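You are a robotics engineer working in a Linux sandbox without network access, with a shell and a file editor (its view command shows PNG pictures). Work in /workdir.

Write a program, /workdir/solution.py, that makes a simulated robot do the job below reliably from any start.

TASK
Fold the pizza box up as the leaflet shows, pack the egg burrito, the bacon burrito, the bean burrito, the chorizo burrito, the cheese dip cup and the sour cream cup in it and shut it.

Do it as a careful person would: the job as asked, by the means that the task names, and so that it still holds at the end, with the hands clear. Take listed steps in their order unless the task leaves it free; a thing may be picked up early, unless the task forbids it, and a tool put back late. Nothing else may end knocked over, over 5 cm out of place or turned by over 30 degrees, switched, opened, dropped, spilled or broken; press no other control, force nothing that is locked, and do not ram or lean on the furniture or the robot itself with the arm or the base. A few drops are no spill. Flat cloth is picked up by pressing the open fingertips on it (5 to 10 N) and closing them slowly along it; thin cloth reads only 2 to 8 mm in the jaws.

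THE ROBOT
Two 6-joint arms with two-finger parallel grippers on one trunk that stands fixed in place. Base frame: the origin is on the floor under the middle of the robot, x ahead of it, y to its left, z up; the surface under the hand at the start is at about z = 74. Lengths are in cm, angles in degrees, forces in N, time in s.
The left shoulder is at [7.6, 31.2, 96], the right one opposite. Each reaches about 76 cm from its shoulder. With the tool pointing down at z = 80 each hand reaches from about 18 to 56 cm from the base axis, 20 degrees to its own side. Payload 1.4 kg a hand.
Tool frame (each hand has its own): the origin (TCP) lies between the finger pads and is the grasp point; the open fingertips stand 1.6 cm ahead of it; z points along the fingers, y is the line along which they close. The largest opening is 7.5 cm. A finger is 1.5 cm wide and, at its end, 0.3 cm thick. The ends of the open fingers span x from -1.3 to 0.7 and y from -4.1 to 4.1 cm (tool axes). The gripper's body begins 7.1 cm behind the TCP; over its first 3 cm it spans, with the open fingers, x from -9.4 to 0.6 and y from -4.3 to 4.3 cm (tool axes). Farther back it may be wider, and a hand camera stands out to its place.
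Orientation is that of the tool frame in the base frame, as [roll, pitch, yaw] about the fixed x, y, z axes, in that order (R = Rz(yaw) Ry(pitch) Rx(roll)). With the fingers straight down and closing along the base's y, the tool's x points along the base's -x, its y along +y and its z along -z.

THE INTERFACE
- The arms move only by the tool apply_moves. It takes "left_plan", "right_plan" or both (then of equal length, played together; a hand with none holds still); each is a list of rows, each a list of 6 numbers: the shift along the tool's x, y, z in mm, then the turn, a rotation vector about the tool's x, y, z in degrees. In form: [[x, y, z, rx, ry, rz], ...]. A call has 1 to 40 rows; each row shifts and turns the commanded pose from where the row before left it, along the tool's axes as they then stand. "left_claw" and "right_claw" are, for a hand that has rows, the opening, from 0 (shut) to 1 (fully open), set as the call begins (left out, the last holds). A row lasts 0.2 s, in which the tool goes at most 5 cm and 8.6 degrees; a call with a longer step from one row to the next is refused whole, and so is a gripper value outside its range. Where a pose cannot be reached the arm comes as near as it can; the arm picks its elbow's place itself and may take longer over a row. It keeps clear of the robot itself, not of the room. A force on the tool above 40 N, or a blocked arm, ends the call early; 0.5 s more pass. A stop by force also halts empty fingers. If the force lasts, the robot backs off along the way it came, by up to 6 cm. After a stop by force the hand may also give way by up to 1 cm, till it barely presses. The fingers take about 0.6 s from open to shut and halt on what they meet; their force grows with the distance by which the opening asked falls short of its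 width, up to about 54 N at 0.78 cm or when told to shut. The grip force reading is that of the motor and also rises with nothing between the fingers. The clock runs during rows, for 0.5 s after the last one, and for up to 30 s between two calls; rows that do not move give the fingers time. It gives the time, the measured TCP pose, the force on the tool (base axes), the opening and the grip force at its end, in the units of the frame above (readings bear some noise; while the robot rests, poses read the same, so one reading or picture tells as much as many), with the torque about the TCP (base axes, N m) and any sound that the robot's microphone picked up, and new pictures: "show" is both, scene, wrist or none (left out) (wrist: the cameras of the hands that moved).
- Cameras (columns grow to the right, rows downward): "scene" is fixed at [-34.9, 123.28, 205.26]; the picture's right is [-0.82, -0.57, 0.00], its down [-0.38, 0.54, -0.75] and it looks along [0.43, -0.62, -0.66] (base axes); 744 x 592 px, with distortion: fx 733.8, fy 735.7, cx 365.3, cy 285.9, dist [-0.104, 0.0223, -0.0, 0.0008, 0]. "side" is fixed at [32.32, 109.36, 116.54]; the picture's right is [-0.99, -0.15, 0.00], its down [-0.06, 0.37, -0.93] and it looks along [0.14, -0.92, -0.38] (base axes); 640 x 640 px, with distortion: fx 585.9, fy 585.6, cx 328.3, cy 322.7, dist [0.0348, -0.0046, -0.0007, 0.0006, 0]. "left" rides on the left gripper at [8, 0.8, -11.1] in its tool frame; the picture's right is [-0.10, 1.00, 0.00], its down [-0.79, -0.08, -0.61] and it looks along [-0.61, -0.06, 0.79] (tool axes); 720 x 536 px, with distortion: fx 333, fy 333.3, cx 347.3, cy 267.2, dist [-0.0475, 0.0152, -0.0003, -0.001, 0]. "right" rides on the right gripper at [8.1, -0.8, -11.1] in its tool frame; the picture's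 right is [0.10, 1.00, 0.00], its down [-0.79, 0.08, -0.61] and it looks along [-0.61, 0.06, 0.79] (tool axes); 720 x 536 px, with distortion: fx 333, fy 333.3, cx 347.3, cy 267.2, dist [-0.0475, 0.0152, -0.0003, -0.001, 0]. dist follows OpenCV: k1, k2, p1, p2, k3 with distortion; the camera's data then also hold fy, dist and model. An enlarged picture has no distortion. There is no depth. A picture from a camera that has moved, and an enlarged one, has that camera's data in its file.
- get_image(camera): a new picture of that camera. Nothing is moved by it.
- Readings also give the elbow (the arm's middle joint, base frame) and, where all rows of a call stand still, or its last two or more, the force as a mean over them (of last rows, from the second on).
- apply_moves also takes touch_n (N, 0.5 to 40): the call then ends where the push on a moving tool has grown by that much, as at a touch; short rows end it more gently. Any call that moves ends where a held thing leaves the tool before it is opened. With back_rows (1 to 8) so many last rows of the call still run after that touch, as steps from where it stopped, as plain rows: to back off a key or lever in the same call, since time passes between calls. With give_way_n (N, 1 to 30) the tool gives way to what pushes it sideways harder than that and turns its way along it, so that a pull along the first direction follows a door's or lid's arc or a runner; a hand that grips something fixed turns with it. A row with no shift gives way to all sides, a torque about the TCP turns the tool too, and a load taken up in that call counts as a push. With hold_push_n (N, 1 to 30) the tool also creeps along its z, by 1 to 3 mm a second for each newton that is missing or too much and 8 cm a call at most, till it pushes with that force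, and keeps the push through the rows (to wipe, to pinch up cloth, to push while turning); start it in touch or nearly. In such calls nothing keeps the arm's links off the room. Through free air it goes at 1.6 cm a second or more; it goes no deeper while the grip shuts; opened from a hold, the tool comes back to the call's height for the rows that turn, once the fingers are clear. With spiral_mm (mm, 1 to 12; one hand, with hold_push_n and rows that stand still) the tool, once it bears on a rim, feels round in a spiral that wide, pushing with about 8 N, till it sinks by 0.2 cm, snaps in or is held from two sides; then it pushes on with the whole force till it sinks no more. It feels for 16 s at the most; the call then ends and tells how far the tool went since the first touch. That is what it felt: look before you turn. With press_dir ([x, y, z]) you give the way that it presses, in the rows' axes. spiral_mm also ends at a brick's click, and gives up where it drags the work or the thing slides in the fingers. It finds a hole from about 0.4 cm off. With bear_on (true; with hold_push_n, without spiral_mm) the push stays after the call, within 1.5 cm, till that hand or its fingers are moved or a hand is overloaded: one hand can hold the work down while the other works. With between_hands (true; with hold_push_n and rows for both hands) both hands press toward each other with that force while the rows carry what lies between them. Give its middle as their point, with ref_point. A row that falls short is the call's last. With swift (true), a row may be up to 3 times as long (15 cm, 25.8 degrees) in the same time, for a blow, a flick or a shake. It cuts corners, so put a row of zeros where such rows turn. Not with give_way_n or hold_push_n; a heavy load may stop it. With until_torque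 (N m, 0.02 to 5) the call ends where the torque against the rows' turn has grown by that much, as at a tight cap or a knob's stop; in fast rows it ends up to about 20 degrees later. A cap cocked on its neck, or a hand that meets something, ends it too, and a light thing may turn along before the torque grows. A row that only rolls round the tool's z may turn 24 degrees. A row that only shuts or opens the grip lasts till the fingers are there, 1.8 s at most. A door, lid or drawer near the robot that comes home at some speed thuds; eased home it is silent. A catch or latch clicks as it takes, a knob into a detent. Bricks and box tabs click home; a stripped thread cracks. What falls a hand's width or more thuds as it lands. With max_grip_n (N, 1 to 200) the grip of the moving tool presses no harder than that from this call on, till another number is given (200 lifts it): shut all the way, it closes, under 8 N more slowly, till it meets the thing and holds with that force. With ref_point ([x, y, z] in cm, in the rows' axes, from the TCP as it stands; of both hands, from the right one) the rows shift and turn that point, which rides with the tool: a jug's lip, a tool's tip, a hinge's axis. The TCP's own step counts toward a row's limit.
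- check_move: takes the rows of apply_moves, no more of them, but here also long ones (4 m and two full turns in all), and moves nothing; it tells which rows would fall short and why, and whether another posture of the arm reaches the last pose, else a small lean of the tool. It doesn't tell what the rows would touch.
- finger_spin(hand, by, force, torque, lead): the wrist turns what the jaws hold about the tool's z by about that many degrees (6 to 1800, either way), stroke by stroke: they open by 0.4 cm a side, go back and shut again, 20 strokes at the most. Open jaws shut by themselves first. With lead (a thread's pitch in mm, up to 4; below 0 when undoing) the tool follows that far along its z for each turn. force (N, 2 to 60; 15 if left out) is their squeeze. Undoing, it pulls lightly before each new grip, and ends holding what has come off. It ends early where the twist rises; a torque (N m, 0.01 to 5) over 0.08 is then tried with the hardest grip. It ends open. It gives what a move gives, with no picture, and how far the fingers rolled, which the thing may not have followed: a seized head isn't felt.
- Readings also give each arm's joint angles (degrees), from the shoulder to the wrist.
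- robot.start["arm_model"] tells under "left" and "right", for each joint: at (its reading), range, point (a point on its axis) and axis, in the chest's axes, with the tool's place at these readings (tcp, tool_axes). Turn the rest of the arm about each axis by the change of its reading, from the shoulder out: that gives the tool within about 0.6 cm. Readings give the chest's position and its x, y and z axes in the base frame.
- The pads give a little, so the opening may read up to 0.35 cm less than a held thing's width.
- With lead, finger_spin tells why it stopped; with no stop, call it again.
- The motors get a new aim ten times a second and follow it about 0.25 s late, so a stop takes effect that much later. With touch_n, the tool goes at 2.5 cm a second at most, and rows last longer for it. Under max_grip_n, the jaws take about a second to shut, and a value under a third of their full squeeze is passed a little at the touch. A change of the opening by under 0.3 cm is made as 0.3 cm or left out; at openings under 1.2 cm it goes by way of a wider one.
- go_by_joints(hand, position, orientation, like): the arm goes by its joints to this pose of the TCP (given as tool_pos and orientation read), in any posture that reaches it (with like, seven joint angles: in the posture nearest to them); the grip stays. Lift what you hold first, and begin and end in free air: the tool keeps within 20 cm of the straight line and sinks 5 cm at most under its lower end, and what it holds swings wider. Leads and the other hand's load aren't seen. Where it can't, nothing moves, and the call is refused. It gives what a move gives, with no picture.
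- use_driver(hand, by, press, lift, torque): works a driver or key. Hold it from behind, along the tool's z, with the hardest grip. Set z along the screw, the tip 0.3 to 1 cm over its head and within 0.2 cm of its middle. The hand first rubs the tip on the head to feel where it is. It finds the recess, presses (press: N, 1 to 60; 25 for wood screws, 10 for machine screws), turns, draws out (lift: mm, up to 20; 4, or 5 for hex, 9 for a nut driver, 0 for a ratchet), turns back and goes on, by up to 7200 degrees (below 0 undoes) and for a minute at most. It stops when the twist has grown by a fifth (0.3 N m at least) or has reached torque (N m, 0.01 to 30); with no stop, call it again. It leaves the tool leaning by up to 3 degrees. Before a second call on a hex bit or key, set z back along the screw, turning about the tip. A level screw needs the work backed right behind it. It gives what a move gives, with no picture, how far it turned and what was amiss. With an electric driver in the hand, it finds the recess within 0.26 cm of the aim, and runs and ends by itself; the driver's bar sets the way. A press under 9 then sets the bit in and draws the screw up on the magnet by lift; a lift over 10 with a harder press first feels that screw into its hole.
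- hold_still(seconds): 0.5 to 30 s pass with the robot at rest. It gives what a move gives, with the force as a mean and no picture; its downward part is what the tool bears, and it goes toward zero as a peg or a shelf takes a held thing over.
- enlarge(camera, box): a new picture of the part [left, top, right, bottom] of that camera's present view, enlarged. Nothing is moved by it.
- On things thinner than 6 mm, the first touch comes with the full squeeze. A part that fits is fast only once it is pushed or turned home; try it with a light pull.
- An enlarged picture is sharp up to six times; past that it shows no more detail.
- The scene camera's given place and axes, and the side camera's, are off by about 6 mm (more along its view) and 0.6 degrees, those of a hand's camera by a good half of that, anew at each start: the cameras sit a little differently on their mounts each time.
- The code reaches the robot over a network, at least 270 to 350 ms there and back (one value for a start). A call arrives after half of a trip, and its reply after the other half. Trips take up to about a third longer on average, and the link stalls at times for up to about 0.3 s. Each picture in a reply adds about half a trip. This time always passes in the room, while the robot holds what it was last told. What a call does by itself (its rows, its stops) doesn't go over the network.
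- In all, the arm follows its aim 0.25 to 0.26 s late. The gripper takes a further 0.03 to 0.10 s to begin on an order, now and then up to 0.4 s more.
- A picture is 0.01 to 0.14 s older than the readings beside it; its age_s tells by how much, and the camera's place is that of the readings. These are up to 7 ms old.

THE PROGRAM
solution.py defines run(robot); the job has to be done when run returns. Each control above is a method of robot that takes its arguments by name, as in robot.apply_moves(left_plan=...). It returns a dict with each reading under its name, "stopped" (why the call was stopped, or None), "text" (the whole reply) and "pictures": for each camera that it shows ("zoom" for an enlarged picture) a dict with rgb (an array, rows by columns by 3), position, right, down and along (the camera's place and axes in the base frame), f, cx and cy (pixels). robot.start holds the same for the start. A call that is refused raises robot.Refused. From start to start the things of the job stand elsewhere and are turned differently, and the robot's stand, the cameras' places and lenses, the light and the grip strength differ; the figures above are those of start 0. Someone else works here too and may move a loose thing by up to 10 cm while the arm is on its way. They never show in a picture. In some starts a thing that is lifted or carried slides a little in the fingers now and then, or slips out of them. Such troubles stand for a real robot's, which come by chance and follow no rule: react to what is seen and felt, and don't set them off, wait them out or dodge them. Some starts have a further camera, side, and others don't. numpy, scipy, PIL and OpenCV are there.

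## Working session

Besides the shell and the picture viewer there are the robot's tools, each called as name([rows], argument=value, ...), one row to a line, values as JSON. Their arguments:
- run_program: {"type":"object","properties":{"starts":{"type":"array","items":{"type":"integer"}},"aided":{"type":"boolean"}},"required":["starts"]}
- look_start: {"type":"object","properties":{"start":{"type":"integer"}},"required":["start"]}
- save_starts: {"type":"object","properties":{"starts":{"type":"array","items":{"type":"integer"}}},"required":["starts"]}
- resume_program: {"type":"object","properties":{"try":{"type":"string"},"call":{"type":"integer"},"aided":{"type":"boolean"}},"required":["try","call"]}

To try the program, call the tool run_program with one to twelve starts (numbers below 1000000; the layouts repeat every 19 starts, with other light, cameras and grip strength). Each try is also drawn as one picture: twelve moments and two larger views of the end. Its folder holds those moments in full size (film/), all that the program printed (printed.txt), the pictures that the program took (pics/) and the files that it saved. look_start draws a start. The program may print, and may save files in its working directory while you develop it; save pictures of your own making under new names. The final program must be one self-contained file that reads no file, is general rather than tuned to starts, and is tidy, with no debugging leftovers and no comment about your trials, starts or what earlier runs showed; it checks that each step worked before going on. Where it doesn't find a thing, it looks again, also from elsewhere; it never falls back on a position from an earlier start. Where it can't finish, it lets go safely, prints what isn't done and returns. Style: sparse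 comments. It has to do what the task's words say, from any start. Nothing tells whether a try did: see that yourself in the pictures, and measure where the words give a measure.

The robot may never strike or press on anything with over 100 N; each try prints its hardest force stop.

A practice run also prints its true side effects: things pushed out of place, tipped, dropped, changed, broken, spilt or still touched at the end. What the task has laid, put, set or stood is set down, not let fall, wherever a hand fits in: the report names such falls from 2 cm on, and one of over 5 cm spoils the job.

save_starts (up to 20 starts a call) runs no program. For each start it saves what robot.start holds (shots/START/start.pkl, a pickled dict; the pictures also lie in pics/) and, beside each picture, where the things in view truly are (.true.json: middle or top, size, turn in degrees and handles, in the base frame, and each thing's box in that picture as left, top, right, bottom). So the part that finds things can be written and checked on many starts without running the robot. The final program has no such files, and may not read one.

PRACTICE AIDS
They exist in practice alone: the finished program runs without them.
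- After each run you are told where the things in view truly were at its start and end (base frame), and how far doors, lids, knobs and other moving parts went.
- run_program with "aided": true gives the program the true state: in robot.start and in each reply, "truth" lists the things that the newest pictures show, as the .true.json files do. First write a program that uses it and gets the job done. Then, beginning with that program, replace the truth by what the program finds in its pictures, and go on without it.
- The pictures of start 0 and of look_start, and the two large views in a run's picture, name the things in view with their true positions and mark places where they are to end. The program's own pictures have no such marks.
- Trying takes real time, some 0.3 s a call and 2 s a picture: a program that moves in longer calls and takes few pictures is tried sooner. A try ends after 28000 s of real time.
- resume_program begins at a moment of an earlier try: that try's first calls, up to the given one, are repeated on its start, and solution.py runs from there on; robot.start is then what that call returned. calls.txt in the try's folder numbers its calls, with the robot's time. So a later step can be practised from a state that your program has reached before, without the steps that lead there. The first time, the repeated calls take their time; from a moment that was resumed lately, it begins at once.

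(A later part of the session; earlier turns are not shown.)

View /workdir/runs/076_start2/film.png

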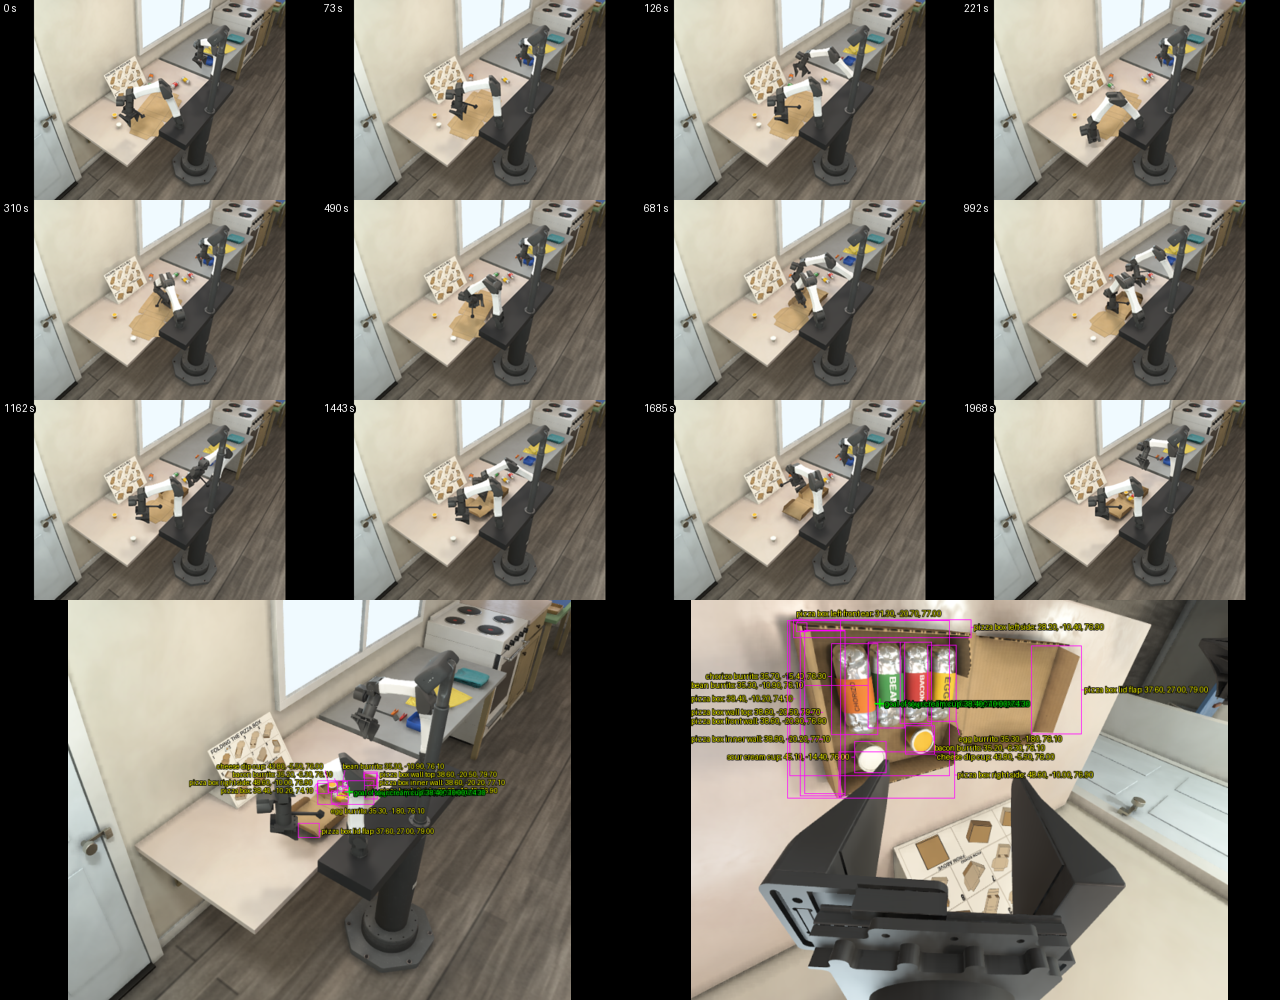

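```bash
cd /workdir; dev/lg 076_start2 351:426 . 'travel|AIM' | cut -c1-200 | sed 's/<[a-z_<>]* / /'; for s in 3 4 10; do dev/lg 076_start$s 0:999 'lock_front|TXT|front_way' 'travel|press<' | cut -c1-200 | sed 's/<[a-z_<>]* / /' | tail -28; done
```

```text
== 076_start2
#351 LOOK r [(213, 19), (311, 26)] [36.9 0.7 1.9] b=[0. 0. -0.1] fs=80 ns=81 ffe=77 nfe=80 nbe=-2 front=45 inner=2 | TRUE [35.8 1.5 3. ] t0 ns=85 ffe=76 nfe=81 front=43 top=3
STEP locking the front wall #351 t=883 cpu=116
 choose front_way r 1.5 z=[-0.41, 0.22, -0.88] x=[-0.91, -0.13, 0.39]
 choose press_way l 1.8 z=[0.0, 0.0, -1.0] x=[0.0, 1.0, 0.0]
#354 press l tip=[-0.3 13.5 0.3] F=[-1.3 0.1 -19.9] w=0.00 g=38
#358 lock_front [fs=78 ns=85 ffe=76 nfe=90 nbe=-6 front=90 top=6 inner=4 back=3] r tip=[-6.1 -13.3 10.2] F=[-0.5 1.9 -1.2] w=6.60 g=0
#360 lock_front [fs=78 ns=85 ffe=76 nfe=119 nbe=-6 front=94 top=35 inner=13] r tip=[-5.9 -10.7 7.9] F=[-0.6 3.8 -3.1] w=6.58 g=0
#362 lock_front [fs=78 ns=80 ffe=76 nfe=115 nbe=-6 front=94 top=57 inner=19] r tip=[-6. -9.9 6. ] F=[-2.7 1.9 -11. ] w=6.60 g=0
#364 lock_front [fs=78 ns=82 ffe=76 nfe=115 nbe=-6 front=93 top=57 inner=24] r tip=[-6.1 -9.5 5.8] F=[-4.4 -1. -16.6] w=5.63 g=2
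#366 lock_front [fs=78 ns=83 ffe=76 nfe=115 nbe=-6 front=92 top=57 inner=29] r tip=[-6.1 -9.1 5.7] F=[-3.6 -3.6 -16.5] w=4.60 g=3
#368 lock_front [fs=78 ns=85 ffe=76 nfe=96 nbe=-6 front=91 top=62 inner=34] r tip=[-6.4 -9.7 6. ] F=[-3.4 0.4 -13.2] w=1.94 g=6
#370 lock_front [fs=78 ns=85 ffe=76 nfe=96 nbe=-6 front=91 top=63 inner=27] r tip=[-6.7 -10.1 6.2] F=[-2.9 1. -13. ] w=0.79 g=0
#372 lock_front [fs=78 ns=86 ffe=76 nfe=97 nbe=-6 front=91 top=67 inner=28] r tip=[-6.9 -10.1 5.8] F=[-7.9 1.8 -22.2] w=0.79 g=0
#374 lock_front [fs=78 ns=86 ffe=76 nfe=97 nbe=-6 front=91 top=68 inner=28] r tip=[-7.1 -10.1 5.6] F=[-11.4 2.3 -27.5] w=0.79 g=0
 TXT 375 ['stopped in row 5 (right hand): the force on the tool passed its limit at 40 N (the readings are from after the stop); the commanded pose is now the measured one']
PRINT locking the front wall: a stop made both hands give way
#376 lift_off r tip=[-7.2 -9.9 6.4] F=[-0.3 -0.1 0.6] w=0.79 g=0
#377 set_grip r tip=[-7.2 -9.9 6.3] F=[-0.5 -0.1 0.9] w=4.51 g=0
#378 lift_off r tip=[-7.3 -9.9 11.2] F=[0.8 -1. 4.2] w=4.51 g=0
#379 lift_off l tip=[0.2 13.4 0.5] F=[-0.1 0.1 0.2] w=0.00 g=38
#380 lift_off l tip=[0.1 13.3 6.5] F=[-0.6 0.8 0. ] w=0.00 g=39
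#388 LOOK r [(281, 1), (264, 32)] [36.6 6.2 -0.2] b=[0. 0. -0.] fs=81 ns=86 ffe=78 nfe=80 nbe=-3 front=57 top=10 inner=46 | TRUE [35.6 7. 1. ] t0 ns=85 ffe=82 nfe=84 front=53 top=39 inner=19
STEP locking the front wall #388 t=971 cpu=123
 choose front_way r 1.5 z=[-0.41, 0.24, -0.88] x=[-0.91, -0.1, 0.39]
 choose press_way l 1.8 z=[0.0, 0.0, -1.0] x=[-0.87, -0.5, 0.0]
#391 press l tip=[-0.2 13.3 0.3] F=[-1.4 -0.2 -19.4] w=0.00 g=38
#395 lock_front [fs=83 ns=84 ffe=82 nfe=89 nbe=-6 front=86 top=46 inner=22] r tip=[-5.9 -10. 7.6] F=[-0.2 0.9 -0.9] w=6.60 g=0
#397 lock_front [fs=83 ns=84 ffe=82 nfe=92 nbe=-6 front=88 top=55 inner=43] r tip=[-5.8 -9.2 5.2] F=[-0.6 0.1 -4.4] w=6.62 g=1
#399 lock_front [fs=83 ns=85 ffe=82 nfe=94 nbe=-6 front=90 top=57 inner=60] r tip=[-6. -9.5 3.7] F=[-1.1 -1.9 -6.2] w=6.62 g=1
#401 lock_front [fs=83 ns=87 ffe=82 nfe=89 nbe=-6 front=88 top=66 inner=75] r tip=[-5.9 -10.2 2.8] F=[-0.6 -2.4 -4.7] w=5.63 g=2
#403 lock_front [fs=83 ns=87 ffe=82 nfe=89 nbe=-6 front=88 top=66 inner=86] r tip=[-5.9 -10.5 2.5] F=[-0.3 -3. -4.2] w=4.58 g=2
#405 lock_front [fs=83 ns=88 ffe=82 nfe=90 nbe=-6 front=90 top=69 inner=111] r tip=[-6.1 -10.1 2.7] F=[-0.1 -0.5 -0.8] w=0.88 g=23
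#407 lock_front [fs=83 ns=88 ffe=82 nfe=90 nbe=-6 front=90 top=69 inner=111] r tip=[-6.1 -10.1 2.7] F=[-0.1 -0.4 -0.8] w=0.88 g=24
#409 lock_front [fs=83 ns=88 ffe=82 nfe=90 nbe=-6 front=90 top=69 inner=111] r tip=[-6.1 -10.1 2.4] F=[-3.7 0.5 -8.8] w=0.88 g=23
#411 lock_front [fs=83 ns=88 ffe=82 nfe=90 nbe=-6 front=90 top=69 inner=111] r tip=[-6.3 -10.2 2.3] F=[-6.4 0.8 -13.7] w=0.88 g=23
#413 lock_front [fs=83 ns=88 ffe=82 nfe=90 nbe=-6 front=90 top=70 inner=110] r tip=[-6.4 -10.2 2. ] F=[-8.8 1.1 -18.2] w=0.88 g=23
#415 lock_front [fs=83 ns=88 ffe=82 nfe=90 nbe=-6 front=90 top=70 inner=110] r tip=[-6.5 -10.3 1.7] F=[-10.7 1.3 -21.4] w=0.88 g=22
 TXT 416 ['heard: click, click']
#416 set_grip r tip=[-6.6 -10.7 1.6] F=[-10.9 1.7 -21.5] w=1.98 g=0
#417 lift_off r tip=[-6.1 -10.5 2.6] F=[-1.9 0.5 -3.6] w=1.98 g=0
#418 set_grip r tip=[-6.1 -10.5 2.6] F=[-1.8 0.4 -3.5] w=3.96 g=0
#419 lift_off r tip=[-6.2 -10.5 7.5] F=[0.8 0.4 0.5] w=3.98 g=0
#420 lift_off l tip=[-0. 13.3 0.4] F=[0.1 0.3 -0.7] w=0.00 g=38
#421 lift_off l tip=[0. 13.2 6.3] F=[-0.1 0.5 -0.1] w=0.00 g=38
#426 LOOK r [(329, 21), (222, 5)] [36.6 6.3 -0. ] b=[0. 0. -0.1] fs=90 ns=85 ffe=80 fbe=2 nfe=83 nbe=-5 front=89 top=89 inner=88 | TRUE [35.5 7. 1. ] t0 ns=89 nfe=90 nbe=-6 front=90 top=88 inner=92
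STAGE fold_lid #426 t=1044
STEP folding the back ears #426 t=1044 cpu=128
 choose pinch_way l 2.0 z=[0.0, 0.0, -1.0] x=[0.08, -1.0, 0.0]
 choose pinch_way l 2.1 z=[0.01, -0.28, -0.96] x=[-0.03, 0.96, -0.28]
 choose pinch_way l 2.0 z=[0.0, 0.0, -1.0] x=[0.08, -1.0, 0.0]
 choose pinch_way l 2.1 z=[0.01, -0.28, -0.96] x=[-0.03, 0.96, -0.28]
 choose press_way r -39.1 z=[-0.2, 0.35, -0.91] x=[-0.87, -0.5, -0.0]
 TXT 113 ['stopped in row 3 (right hand): the held thing left the tool; the commanded pose is now the measured one']
 TXT 162 ['stopped in row 4 (left hand): the held thing left the tool; the commanded pose is now the measured one']
 choose front_way r 2.5 z=[-0.07, 0.7, -0.71] x=[-0.99, -0.1, 0.0]
 choose front_way r 1.5 z=[-0.43, 0.19, -0.88] x=[-0.89, -0.22, 0.39]
#290 press l tip=[3.7 13.5 -0.1] F=[-0.3 0.5 -18.2] w=0.00 g=43
#294 lock_front [fs=78 ns=84 ffe=76 nfe=92 front=91 top=6 inner=5 back=3] r tip=[-6.3 -13.3 10. ] F=[0.2 1.4 0.1] w=6.55 g=0
#296 lock_front [fs=78 ns=74 ffe=76 nfe=127 front=98 top=29 inner=13] r tip=[-6.1 -10.8 8.1] F=[-0.9 3.9 -3.7] w=6.55 g=0
#298 lock_front [fs=78 ns=74 ffe=76 nfe=129 front=99 top=52 inner=14] r tip=[-6.1 -9.9 6.4] F=[-3.4 1.7 -12.5] w=6.59 g=0
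#300 lock_front [fs=78 ns=75 ffe=76 nfe=131 front=98 top=55 inner=14] r tip=[-6.3 -9.5 6.5] F=[-4.9 -1.5 -18.4] w=5.62 g=1
#302 lock_front [fs=78 ns=75 ffe=76 nfe=133 front=98 top=57 inner=14] r tip=[-6.3 -9.1 6.4] F=[-5.1 -4.1 -19.2] w=4.54 g=3
#304 lock_front [fs=78 ns=80 ffe=76 nfe=132 front=95 top=68 inner=11] r tip=[-6.4 -7.8 6.7] F=[-3.1 -3.5 -14.2] w=0.58 g=3
#306 lock_front [fs=78 ns=80 ffe=76 nfe=133 front=95 top=68 inner=10] r tip=[-6.5 -8. 6.6] F=[-2.7 -3.1 -13.7] w=0.83 g=2
#308 lock_front [fs=78 ns=81 ffe=76 nfe=133 front=95 top=69 inner=10] r tip=[-6.7 -8. 6.3] F=[-7.4 -2.1 -22.8] w=0.83 g=2
#310 lock_front [fs=78 ns=81 ffe=76 nfe=134 front=95 top=72 inner=8] r tip=[-6.9 -8. 6. ] F=[-10.7 -1.6 -27.7] w=0.83 g=2
 TXT 311 ['stopped in row 5 (right hand): the force on the tool passed its limit at 41 N (the readings are from after the stop); the commanded pose is now the measured one']
 choose front_way r 1.5 z=[-0.42, 0.22, -0.88] x=[-0.91, -0.15, 0.39]
#327 press l tip=[-0.3 13.5 -0.1] F=[-0.2 0.3 -17.6] w=0.00 g=43
#331 lock_front [fs=82 ns=82 ffe=82 nfe=94 front=89 top=49 inner=3] r tip=[-5.8 -10.5 8.6] F=[0.1 1.3 -0.9] w=6.59 g=0
#333 lock_front [fs=82 ns=82 ffe=82 nfe=99 front=91 top=50 inner=29] r tip=[-5.8 -9.3 6.7] F=[-1.5 1.4 -7.1] w=6.59 g=0
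#335 lock_front [fs=82 ns=83 ffe=82 nfe=96 front=91 top=42 inner=66] r tip=[-5.9 -9.6 4.9] F=[-2.7 -0.7 -10.3] w=6.62 g=1
#337 lock_front [fs=82 ns=85 ffe=82 nfe=89 front=88 top=51 inner=84] r tip=[-6. -10.1 3.7] F=[-1.9 -2.2 -8.7] w=5.62 g=1
#339 lock_front [fs=82 ns=86 ffe=82 nfe=89 front=88 top=54 inner=92] r tip=[-5.9 -10.2 3.2] F=[-1.6 -3.5 -7.1] w=4.57 g=2
#341 lock_front [fs=82 ns=88 ffe=82 nfe=90 front=90 top=64 inner=116] r tip=[-6.1 -10.1 3. ] F=[-0.8 -0.4 -1.9] w=1.30 g=14
#343 lock_front [fs=82 ns=88 ffe=82 nfe=90 front=90 top=64 inner=116] r tip=[-6. -10.3 3. ] F=[-1. 0.1 -2. ] w=0.83 g=38
#345 lock_front [fs=82 ns=88 ffe=82 nfe=90 front=90 top=64 inner=116] r tip=[-6.1 -10.2 2.8] F=[-4.9 0.4 -11. ] w=0.83 g=39
#347 lock_front [fs=82 ns=88 ffe=82 nfe=90 front=90 top=64 inner=116] r tip=[-6.3 -10.3 2.7] F=[-8. 0.4 -16.8] w=0.86 g=39
#349 lock_front [fs=82 ns=88 ffe=82 nfe=90 front=90 top=64 inner=116] r tip=[-6.5 -10.4 2.3] F=[-10.5 0.4 -21.1] w=0.86 g=39
 TXT 350 ['stopped in row 5 (right hand): the arm was blocked; the commanded pose is now the measured one']
#317 lock_front [fs=79 ns=83 ffe=76 nfe=119 front=94 top=33 inner=13] r tip=[-6. -10.6 8.1] F=[-0.6 3.5 -3.3] w=6.54 g=0
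#319 lock_front [fs=79 ns=79 ffe=76 nfe=116 front=94 top=54 inner=20] r tip=[-6.1 -9.7 6.2] F=[-2.6 1.9 -11.8] w=6.56 g=0
#321 lock_front [fs=79 ns=80 ffe=76 nfe=116 front=94 top=53 inner=26] r tip=[-6.3 -9.4 6.1] F=[-4.2 -0.8 -18.1] w=5.58 g=2
#323 lock_front [fs=79 ns=81 ffe=76 nfe=117 front=93 top=53 inner=30] r tip=[-6.3 -9. 6. ] F=[-3.9 -3.4 -18.4] w=4.54 g=3
#325 lock_front [fs=79 ns=83 ffe=76 nfe=111 front=92 top=58 inner=26] r tip=[-6.7 -9.2 6.4] F=[-2.9 -0.4 -14.2] w=1.22 g=2
#327 lock_front [fs=79 ns=83 ffe=76 nfe=108 front=92 top=60 inner=25] r tip=[-6.9 -9.3 6.3] F=[-2.3 -0.2 -13.4] w=0.85 g=3
#329 lock_front [fs=79 ns=84 ffe=76 nfe=108 front=92 top=62 inner=24] r tip=[-7.1 -9.3 6. ] F=[-6.6 0.9 -22.2] w=0.84 g=3
#331 lock_front [fs=79 ns=84 ffe=76 nfe=108 front=92 top=65 inner=20] r tip=[-7.3 -9.4 5.7] F=[-10. 1.4 -27.2] w=0.83 g=2
 TXT 332 ['stopped in row 5 (right hand): the force on the tool passed its limit at 41 N (the readings are from after the stop); the commanded pose is now the measured one']
 choose front_way r 1.5 z=[-0.4, 0.25, -0.88] x=[-0.92, -0.06, 0.39]
#348 press l tip=[-0.5 13.5 0.2] F=[-0.9 0.9 -20.5] w=0.00 g=39
#352 lock_front [fs=84 ns=83 ffe=83 nfe=91 front=87 top=45 inner=18] r tip=[-5.9 -10.1 8. ] F=[0.3 0.9 -0.2] w=6.59 g=0
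#354 lock_front [fs=84 ns=83 ffe=83 nfe=98 front=91 top=54 inner=36] r tip=[-5.9 -9.1 5.7] F=[-0.1 0.4 -4.2] w=6.61 g=0
#356 lock_front [fs=84 ns=84 ffe=83 nfe=94 front=91 top=48 inner=69] r tip=[-6. -9.7 4.1] F=[-1.4 -1. -7.5] w=6.61 g=1
#358 lock_front [fs=84 ns=85 ffe=83 nfe=89 front=88 top=52 inner=84] r tip=[-6.1 -10.1 3.2] F=[-0.7 -2.4 -6.3] w=5.64 g=2
#360 lock_front [fs=84 ns=86 ffe=83 nfe=89 front=88 top=53 inner=91] r tip=[-6. -10.2 2.8] F=[-0.9 -3.6 -6. ] w=4.58 g=2
#362 lock_front [fs=84 ns=88 ffe=83 nfe=90 front=90 top=61 inner=118] r tip=[-6.2 -10.1 3. ] F=[-0.2 -0.3 -1.5] w=1.35 g=13
#364 lock_front [fs=84 ns=88 ffe=83 nfe=90 front=90 top=61 inner=118] r tip=[-6.2 -10.3 2.9] F=[-0.1 0.1 -1.3] w=0.86 g=25
#366 lock_front [fs=84 ns=88 ffe=83 nfe=90 front=90 top=61 inner=118] r tip=[-6.2 -10.2 2.7] F=[-3.8 0.9 -9.8] w=0.86 g=25
#368 lock_front [fs=84 ns=88 ffe=83 nfe=90 front=90 top=61 inner=118] r tip=[-6.4 -10.3 2.5] F=[-6.4 1.1 -14.7] w=0.86 g=25
#370 lock_front [fs=84 ns=88 ffe=83 nfe=90 front=90 top=62 inner=118] r tip=[-6.5 -10.4 2.2] F=[-8.7 1.4 -19. ] w=0.86 g=26
#372 lock_front [fs=84 ns=88 ffe=83 nfe=90 front=90 top=62 inner=118] r tip=[-6.6 -10.4 2. ] F=[-10.4 1.5 -22.1] w=0.86 g=25
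 TXT 373 ['heard: click, click']
#373 set_grip r tip=[-6.7 -10.7 1.8] F=[-10.6 1.8 -21.8] w=1.94 g=0
#374 lift_off r tip=[-6.2 -10.7 2.7] F=[-2. 0.6 -3.8] w=1.95 g=0
#376 lift_off r tip=[-6.6 -10.8 7.6] F=[-0.2 0. 0.2] w=3.95 g=0
#377 lift_off l tip=[0.1 13.3 0.3] F=[-0.1 -0. -1. ] w=0.00 g=39
#378 lift_off l tip=[-0.1 13.5 6.2] F=[-0.3 -0. -0.8] w=0.00 g=39
#285 lock_front [fs=78 ns=77 ffe=76 nfe=124 nbe=-2 front=96 top=32 inner=13] r tip=[-6. -10.7 8. ] F=[-0.3 3.9 -3.2] w=6.60 g=0
#287 lock_front [fs=78 ns=77 ffe=76 nfe=121 nbe=-2 front=96 top=53 inner=16] r tip=[-6.1 -9.8 6.3] F=[-3.2 2.2 -12.1] w=6.60 g=0
#289 lock_front [fs=78 ns=78 ffe=76 nfe=122 nbe=-2 front=95 top=55 inner=19] r tip=[-6.2 -9.4 6.2] F=[-4.9 -0.6 -18.2] w=5.61 g=2
#291 lock_front [fs=78 ns=79 ffe=76 nfe=123 nbe=-2 front=95 top=57 inner=20] r tip=[-6.2 -9.1 6.1] F=[-4.6 -3.1 -18.2] w=4.59 g=3
#293 lock_front [fs=78 ns=82 ffe=76 nfe=119 nbe=-2 front=93 top=65 inner=18] r tip=[-6.4 -8.3 6.4] F=[-3.1 -1.7 -13.9] w=0.34 g=0
#295 lock_front [fs=78 ns=83 ffe=76 nfe=116 nbe=-2 front=91 top=67 inner=17] r tip=[-6.5 -8.4 6.4] F=[-2.8 -1.7 -13.6] w=0.85 g=2
#297 lock_front [fs=78 ns=84 ffe=76 nfe=118 nbe=-2 front=92 top=68 inner=17] r tip=[-6.7 -8.3 6. ] F=[-6.8 -0.4 -21.7] w=0.82 g=0
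#299 lock_front [fs=78 ns=85 ffe=76 nfe=118 nbe=-2 front=92 top=70 inner=16] r tip=[-6.9 -8.4 5.7] F=[-9.9 0.3 -26.3] w=0.75 g=0
 TXT 300 ['stopped in row 5 (right hand): the force on the tool passed its limit at 40 N (the readings are from after the stop); the commanded pose is now the measured one']
 choose front_way r 1.5 z=[-0.4, 0.25, -0.88] x=[-0.92, -0.06, 0.39]
#317 press l tip=[-0.7 13.6 0.1] F=[-1. -0. -20.3] w=0.00 g=39
#321 lock_front [fs=82 ns=84 ffe=82 nfe=93 nbe=-2 front=88 top=48 inner=10] r tip=[-5.8 -10.4 8.1] F=[-0.8 1.5 -1.7] w=6.60 g=0
#323 lock_front [fs=82 ns=82 ffe=82 nfe=99 nbe=-2 front=91 top=52 inner=36] r tip=[-5.8 -9.4 5.9] F=[-1.5 1.2 -6.2] w=6.60 g=0
#325 lock_front [fs=82 ns=84 ffe=82 nfe=96 nbe=-2 front=91 top=46 inner=62] r tip=[-5.9 -9.7 4.7] F=[-2.5 -0.2 -9.9] w=6.60 g=0
#327 lock_front [fs=82 ns=86 ffe=82 nfe=89 nbe=-2 front=88 top=55 inner=82] r tip=[-6. -10.3 3.3] F=[-1.8 -2. -7.4] w=5.64 g=0
#329 lock_front [fs=82 ns=86 ffe=82 nfe=89 nbe=-2 front=88 top=57 inner=92] r tip=[-5.9 -10.4 2.9] F=[-1.3 -3.1 -6. ] w=4.56 g=2
#331 lock_front [fs=82 ns=88 ffe=82 nfe=90 nbe=-2 front=90 top=65 inner=115] r tip=[-6.1 -10.3 2.9] F=[-0.6 -0. -1.3] w=1.02 g=15
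#333 lock_front [fs=82 ns=88 ffe=82 nfe=90 nbe=-2 front=90 top=64 inner=115] r tip=[-6.1 -10.3 2.9] F=[-0.5 0.2 -1.2] w=0.85 g=36
#335 lock_front [fs=82 ns=88 ffe=82 nfe=90 nbe=-2 front=90 top=64 inner=115] r tip=[-6.1 -10.3 2.6] F=[-4.2 1. -9.7] w=0.85 g=36
#337 lock_front [fs=82 ns=88 ffe=82 nfe=90 nbe=-2 front=90 top=65 inner=115] r tip=[-6.2 -10.3 2.5] F=[-6.8 1.4 -14.5] w=0.85 g=36
#339 lock_front [fs=82 ns=88 ffe=82 nfe=90 nbe=-2 front=90 top=65 inner=115] r tip=[-6.4 -10.5 2.2] F=[-9.3 1.6 -18.6] w=0.85 g=35
#341 lock_front [fs=82 ns=88 ffe=82 nfe=90 nbe=-2 front=90 top=65 inner=115] r tip=[-6.5 -10.5 2. ] F=[-11. 1.9 -21.7] w=0.85 g=36
 TXT 342 ['heard: click, click']
#342 set_grip r tip=[-6.5 -10.9 1.7] F=[-11.3 2.2 -21.5] w=2.01 g=0
#343 lift_off r tip=[-6.1 -10.8 2.7] F=[-1.9 0.6 -3.6] w=2.04 g=0
#345 lift_off r tip=[-6.3 -11. 7.5] F=[-0. 0.4 0.4] w=3.94 g=0
#346 lift_off l tip=[0.1 13.3 0.4] F=[-0.1 0.3 -1.1] w=0.00 g=39
#347 lift_off l tip=[-0.2 13.4 6.2] F=[-0.4 0.5 -0.4] w=0.00 g=39
```

```bash
cd /workdir; wc -l dev/src/*.py; cat dev/src/1_geom.py
```

```text
  149 dev/src/1_geom.py
  311 dev/src/2_vision.py
  165 dev/src/3_arm.py
  218 dev/src/4_cell.py
  210 dev/src/5_eyes.py
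  237 dev/src/6_hands.py
  189 dev/src/7_tray.py
  131 dev/src/8_lid.py
  132 dev/src/9_pack.py
   84 dev/src/z_job.py
 1826 total
"""Fold the pizza box as the leaflet shows, pack four burritos and two cups, and shut it."""
import math
import re
from collections import namedtuple

import cv2
import numpy as np
from scipy.optimize import least_squares
from scipy.spatial.transform import Rotation

TABLE = 74.0
U, V, UP = np.eye(3)
DOWN = np.diag([-1., 1., -1.])
TIP = np.array([-.3, 0., 1.6])
BURRITOS = ('egg burrito', 'bacon burrito', 'bean burrito', 'chorizo burrito')
CUPS = ('cheese dip cup', 'sour cream cup')
SIZES = {**{name: np.array([11.2, 4.2, 3.6]) for name in BURRITOS}, **{name: np.array([4.4, 4.4, 3.5]) for name in CUPS}}


class Failed(Exception):
    """A step did not work."""


# ---------------------------------------------------------------- geometry

def turn(axis, degrees):
    v = np.asarray(axis, float) * np.radians(degrees)[..., None]
    return Rotation.from_rotvec(v.reshape(-1, 3)).as_matrix().reshape(*v.shape[:-1], 3, 3)


def rotvec(R):
    return np.degrees(Rotation.from_matrix(R.reshape(-1, 3, 3)).as_rotvec()).reshape(*R.shape[:-2], 3)


def pose(p=(0, 0, 0), R=np.eye(3)):
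    p = np.asarray(p, float)
    T = np.zeros((*np.broadcast_shapes(p.shape[:-1], R.shape[:-2]), 4, 4))
    T[..., :3, :3], T[..., :3, 3], T[..., 3, 3] = R, p, 1
    return T


def pos(T):
    return T[..., :3, 3]


def rot(T):
    return T[..., :3, :3]


def spin(R, v):
    return (R @ np.asarray(v, float)[..., None])[..., 0]


def at(T, p):
    return (p @ rot(T).T if T.ndim == 2 else spin(rot(T), p)) + pos(T)


def inverse(T):
    R = np.swapaxes(rot(T), -1, -2)
    return pose(-spin(R, pos(T)), R)


def norm(v):
    return np.linalg.norm(v, axis=-1)


def unit(v):
    return v / np.maximum(norm(v), 1e-9)[..., None]


def touch(point, R, spot=TIP):
    """The tool pose that puts a spot of the tool on the point."""
    return pose(np.asarray(point, float) - spin(R, spot), R)


def blend(A, B, share):
    share = np.asarray(share, float)[..., None]
    change = rotvec(np.swapaxes(rot(A), -1, -2) @ rot(B))
    return pose(pos(A) + (pos(B) - pos(A)) * share, rot(A) @ turn(change * share, 1.))


def flat(x, y, yaw, z=TABLE):
    return pose(np.stack(np.broadcast_arrays(x, y, z), -1), turn(UP, yaw))


def yaw_of(T):
    return math.degrees(math.atan2(T[1, 0], T[0, 0]))


def sin(degrees):
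    return np.sin(np.radians(degrees))


def cos(degrees):
    return np.cos(np.radians(degrees))


def grid(*values):
    return [g.ravel().astype(float) for g in np.meshgrid(*values, indexing='ij')]


# ---------------------------------------------------------------- the blank

def mirrored(half):
    return half + [(-x, y) for x, y in half[::-1]]


def flipped(outline):
    return [(-x, y) for x, y in outline[::-1]]


EAR = [(.35, 0), (5.45, 0), (5.45, 4.1), (4.4, 6.), (.35, 6.)]
WING = [(.45, 0), (19.8, 0), (18., 4.65), (5.8, 4.65), (4.1, 4), (2.55, 3), (1.4, 2), (.7, 1)]
# panel: parent, hinge point and heading on the parent, outline (along the hinge, outward)
PANELS = {
    'base': (None, (0, 0), 0, mirrored([(10.15, -10.66), (10.15, 10.66)])),
    'far side': ('base', (10.15, 0), -90, mirrored([(10.3, 0), (10.3, 5.55)])),
    'near side': ('base', (-10.15, 0), 90, mirrored([(10.3, 0), (10.3, 5.55)])),
    'far front ear': ('far side', (10.3, 0), -90, flipped(EAR)),
    'far back ear': ('far side', (-10.3, 0), 90, EAR),
    'near front ear': ('near side', (-10.3, 0), 90, EAR),
    'near back ear': ('near side', (10.3, 0), -90, flipped(EAR)),
    'front': ('base', (0, -10.66), 180, mirrored([(10.25, 0), (10.25, 5.48)])),
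    'top': ('front', (0, 5.48), 0, mirrored([(10., 0), (10., .7)])),
    'inner': ('top', (0, .7), 0, mirrored([(9.9, 0), (9.7, 5.3)])),
    'back': ('base', (0, 10.66), 0, mirrored([(10.25, 0), (10.25, 5.5)])),
    'lid': ('back', (0, 5.5), 0, mirrored([(9.7, 0), (9.7, 20.3)])),
    'far wing': ('lid', (9.7, 0), -90, flipped(WING)),
    'near wing': ('lid', (-9.7, 0), 90, WING),
    'flap': ('lid', (0, 20.3), 0, mirrored([(9.1, 0), (7.9, 4.75)])),
}
NAMES = list(PANELS)
SIDES, WINGS = ('near side', 'far side'), ('near wing', 'far wing')
FRONT_EARS, BACK_EARS = ('near front ear', 'far front ear'), ('near back ear', 'far back ear')
EARS = FRONT_EARS + BACK_EARS
FRONT, LID = ('front', 'top', 'inner'), ('back', 'lid', 'flap', *WINGS)
CARD = .15
LEAST = np.where(np.isin(NAMES, EARS), -45, 0)
MOUNTS = np.array([flat(*hinge, heading, 0 if parent else CARD) for parent, hinge, heading, _ in PANELS.values()])
OUTLINES = [np.array(panel[3], float) for panel in PANELS.values()]


def panel_frames(angles):
    """The panels' frames in the box frame (u away from the robot, v toward the lid)."""
    frames = MOUNTS @ pose(R=turn(U, angles))
    for i, (parent, *_) in enumerate(PANELS.values()):
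        if parent:
            frames[..., i, :, :] = frames[..., NAMES.index(parent), :, :] @ frames[..., i, :, :]
    return frames
```

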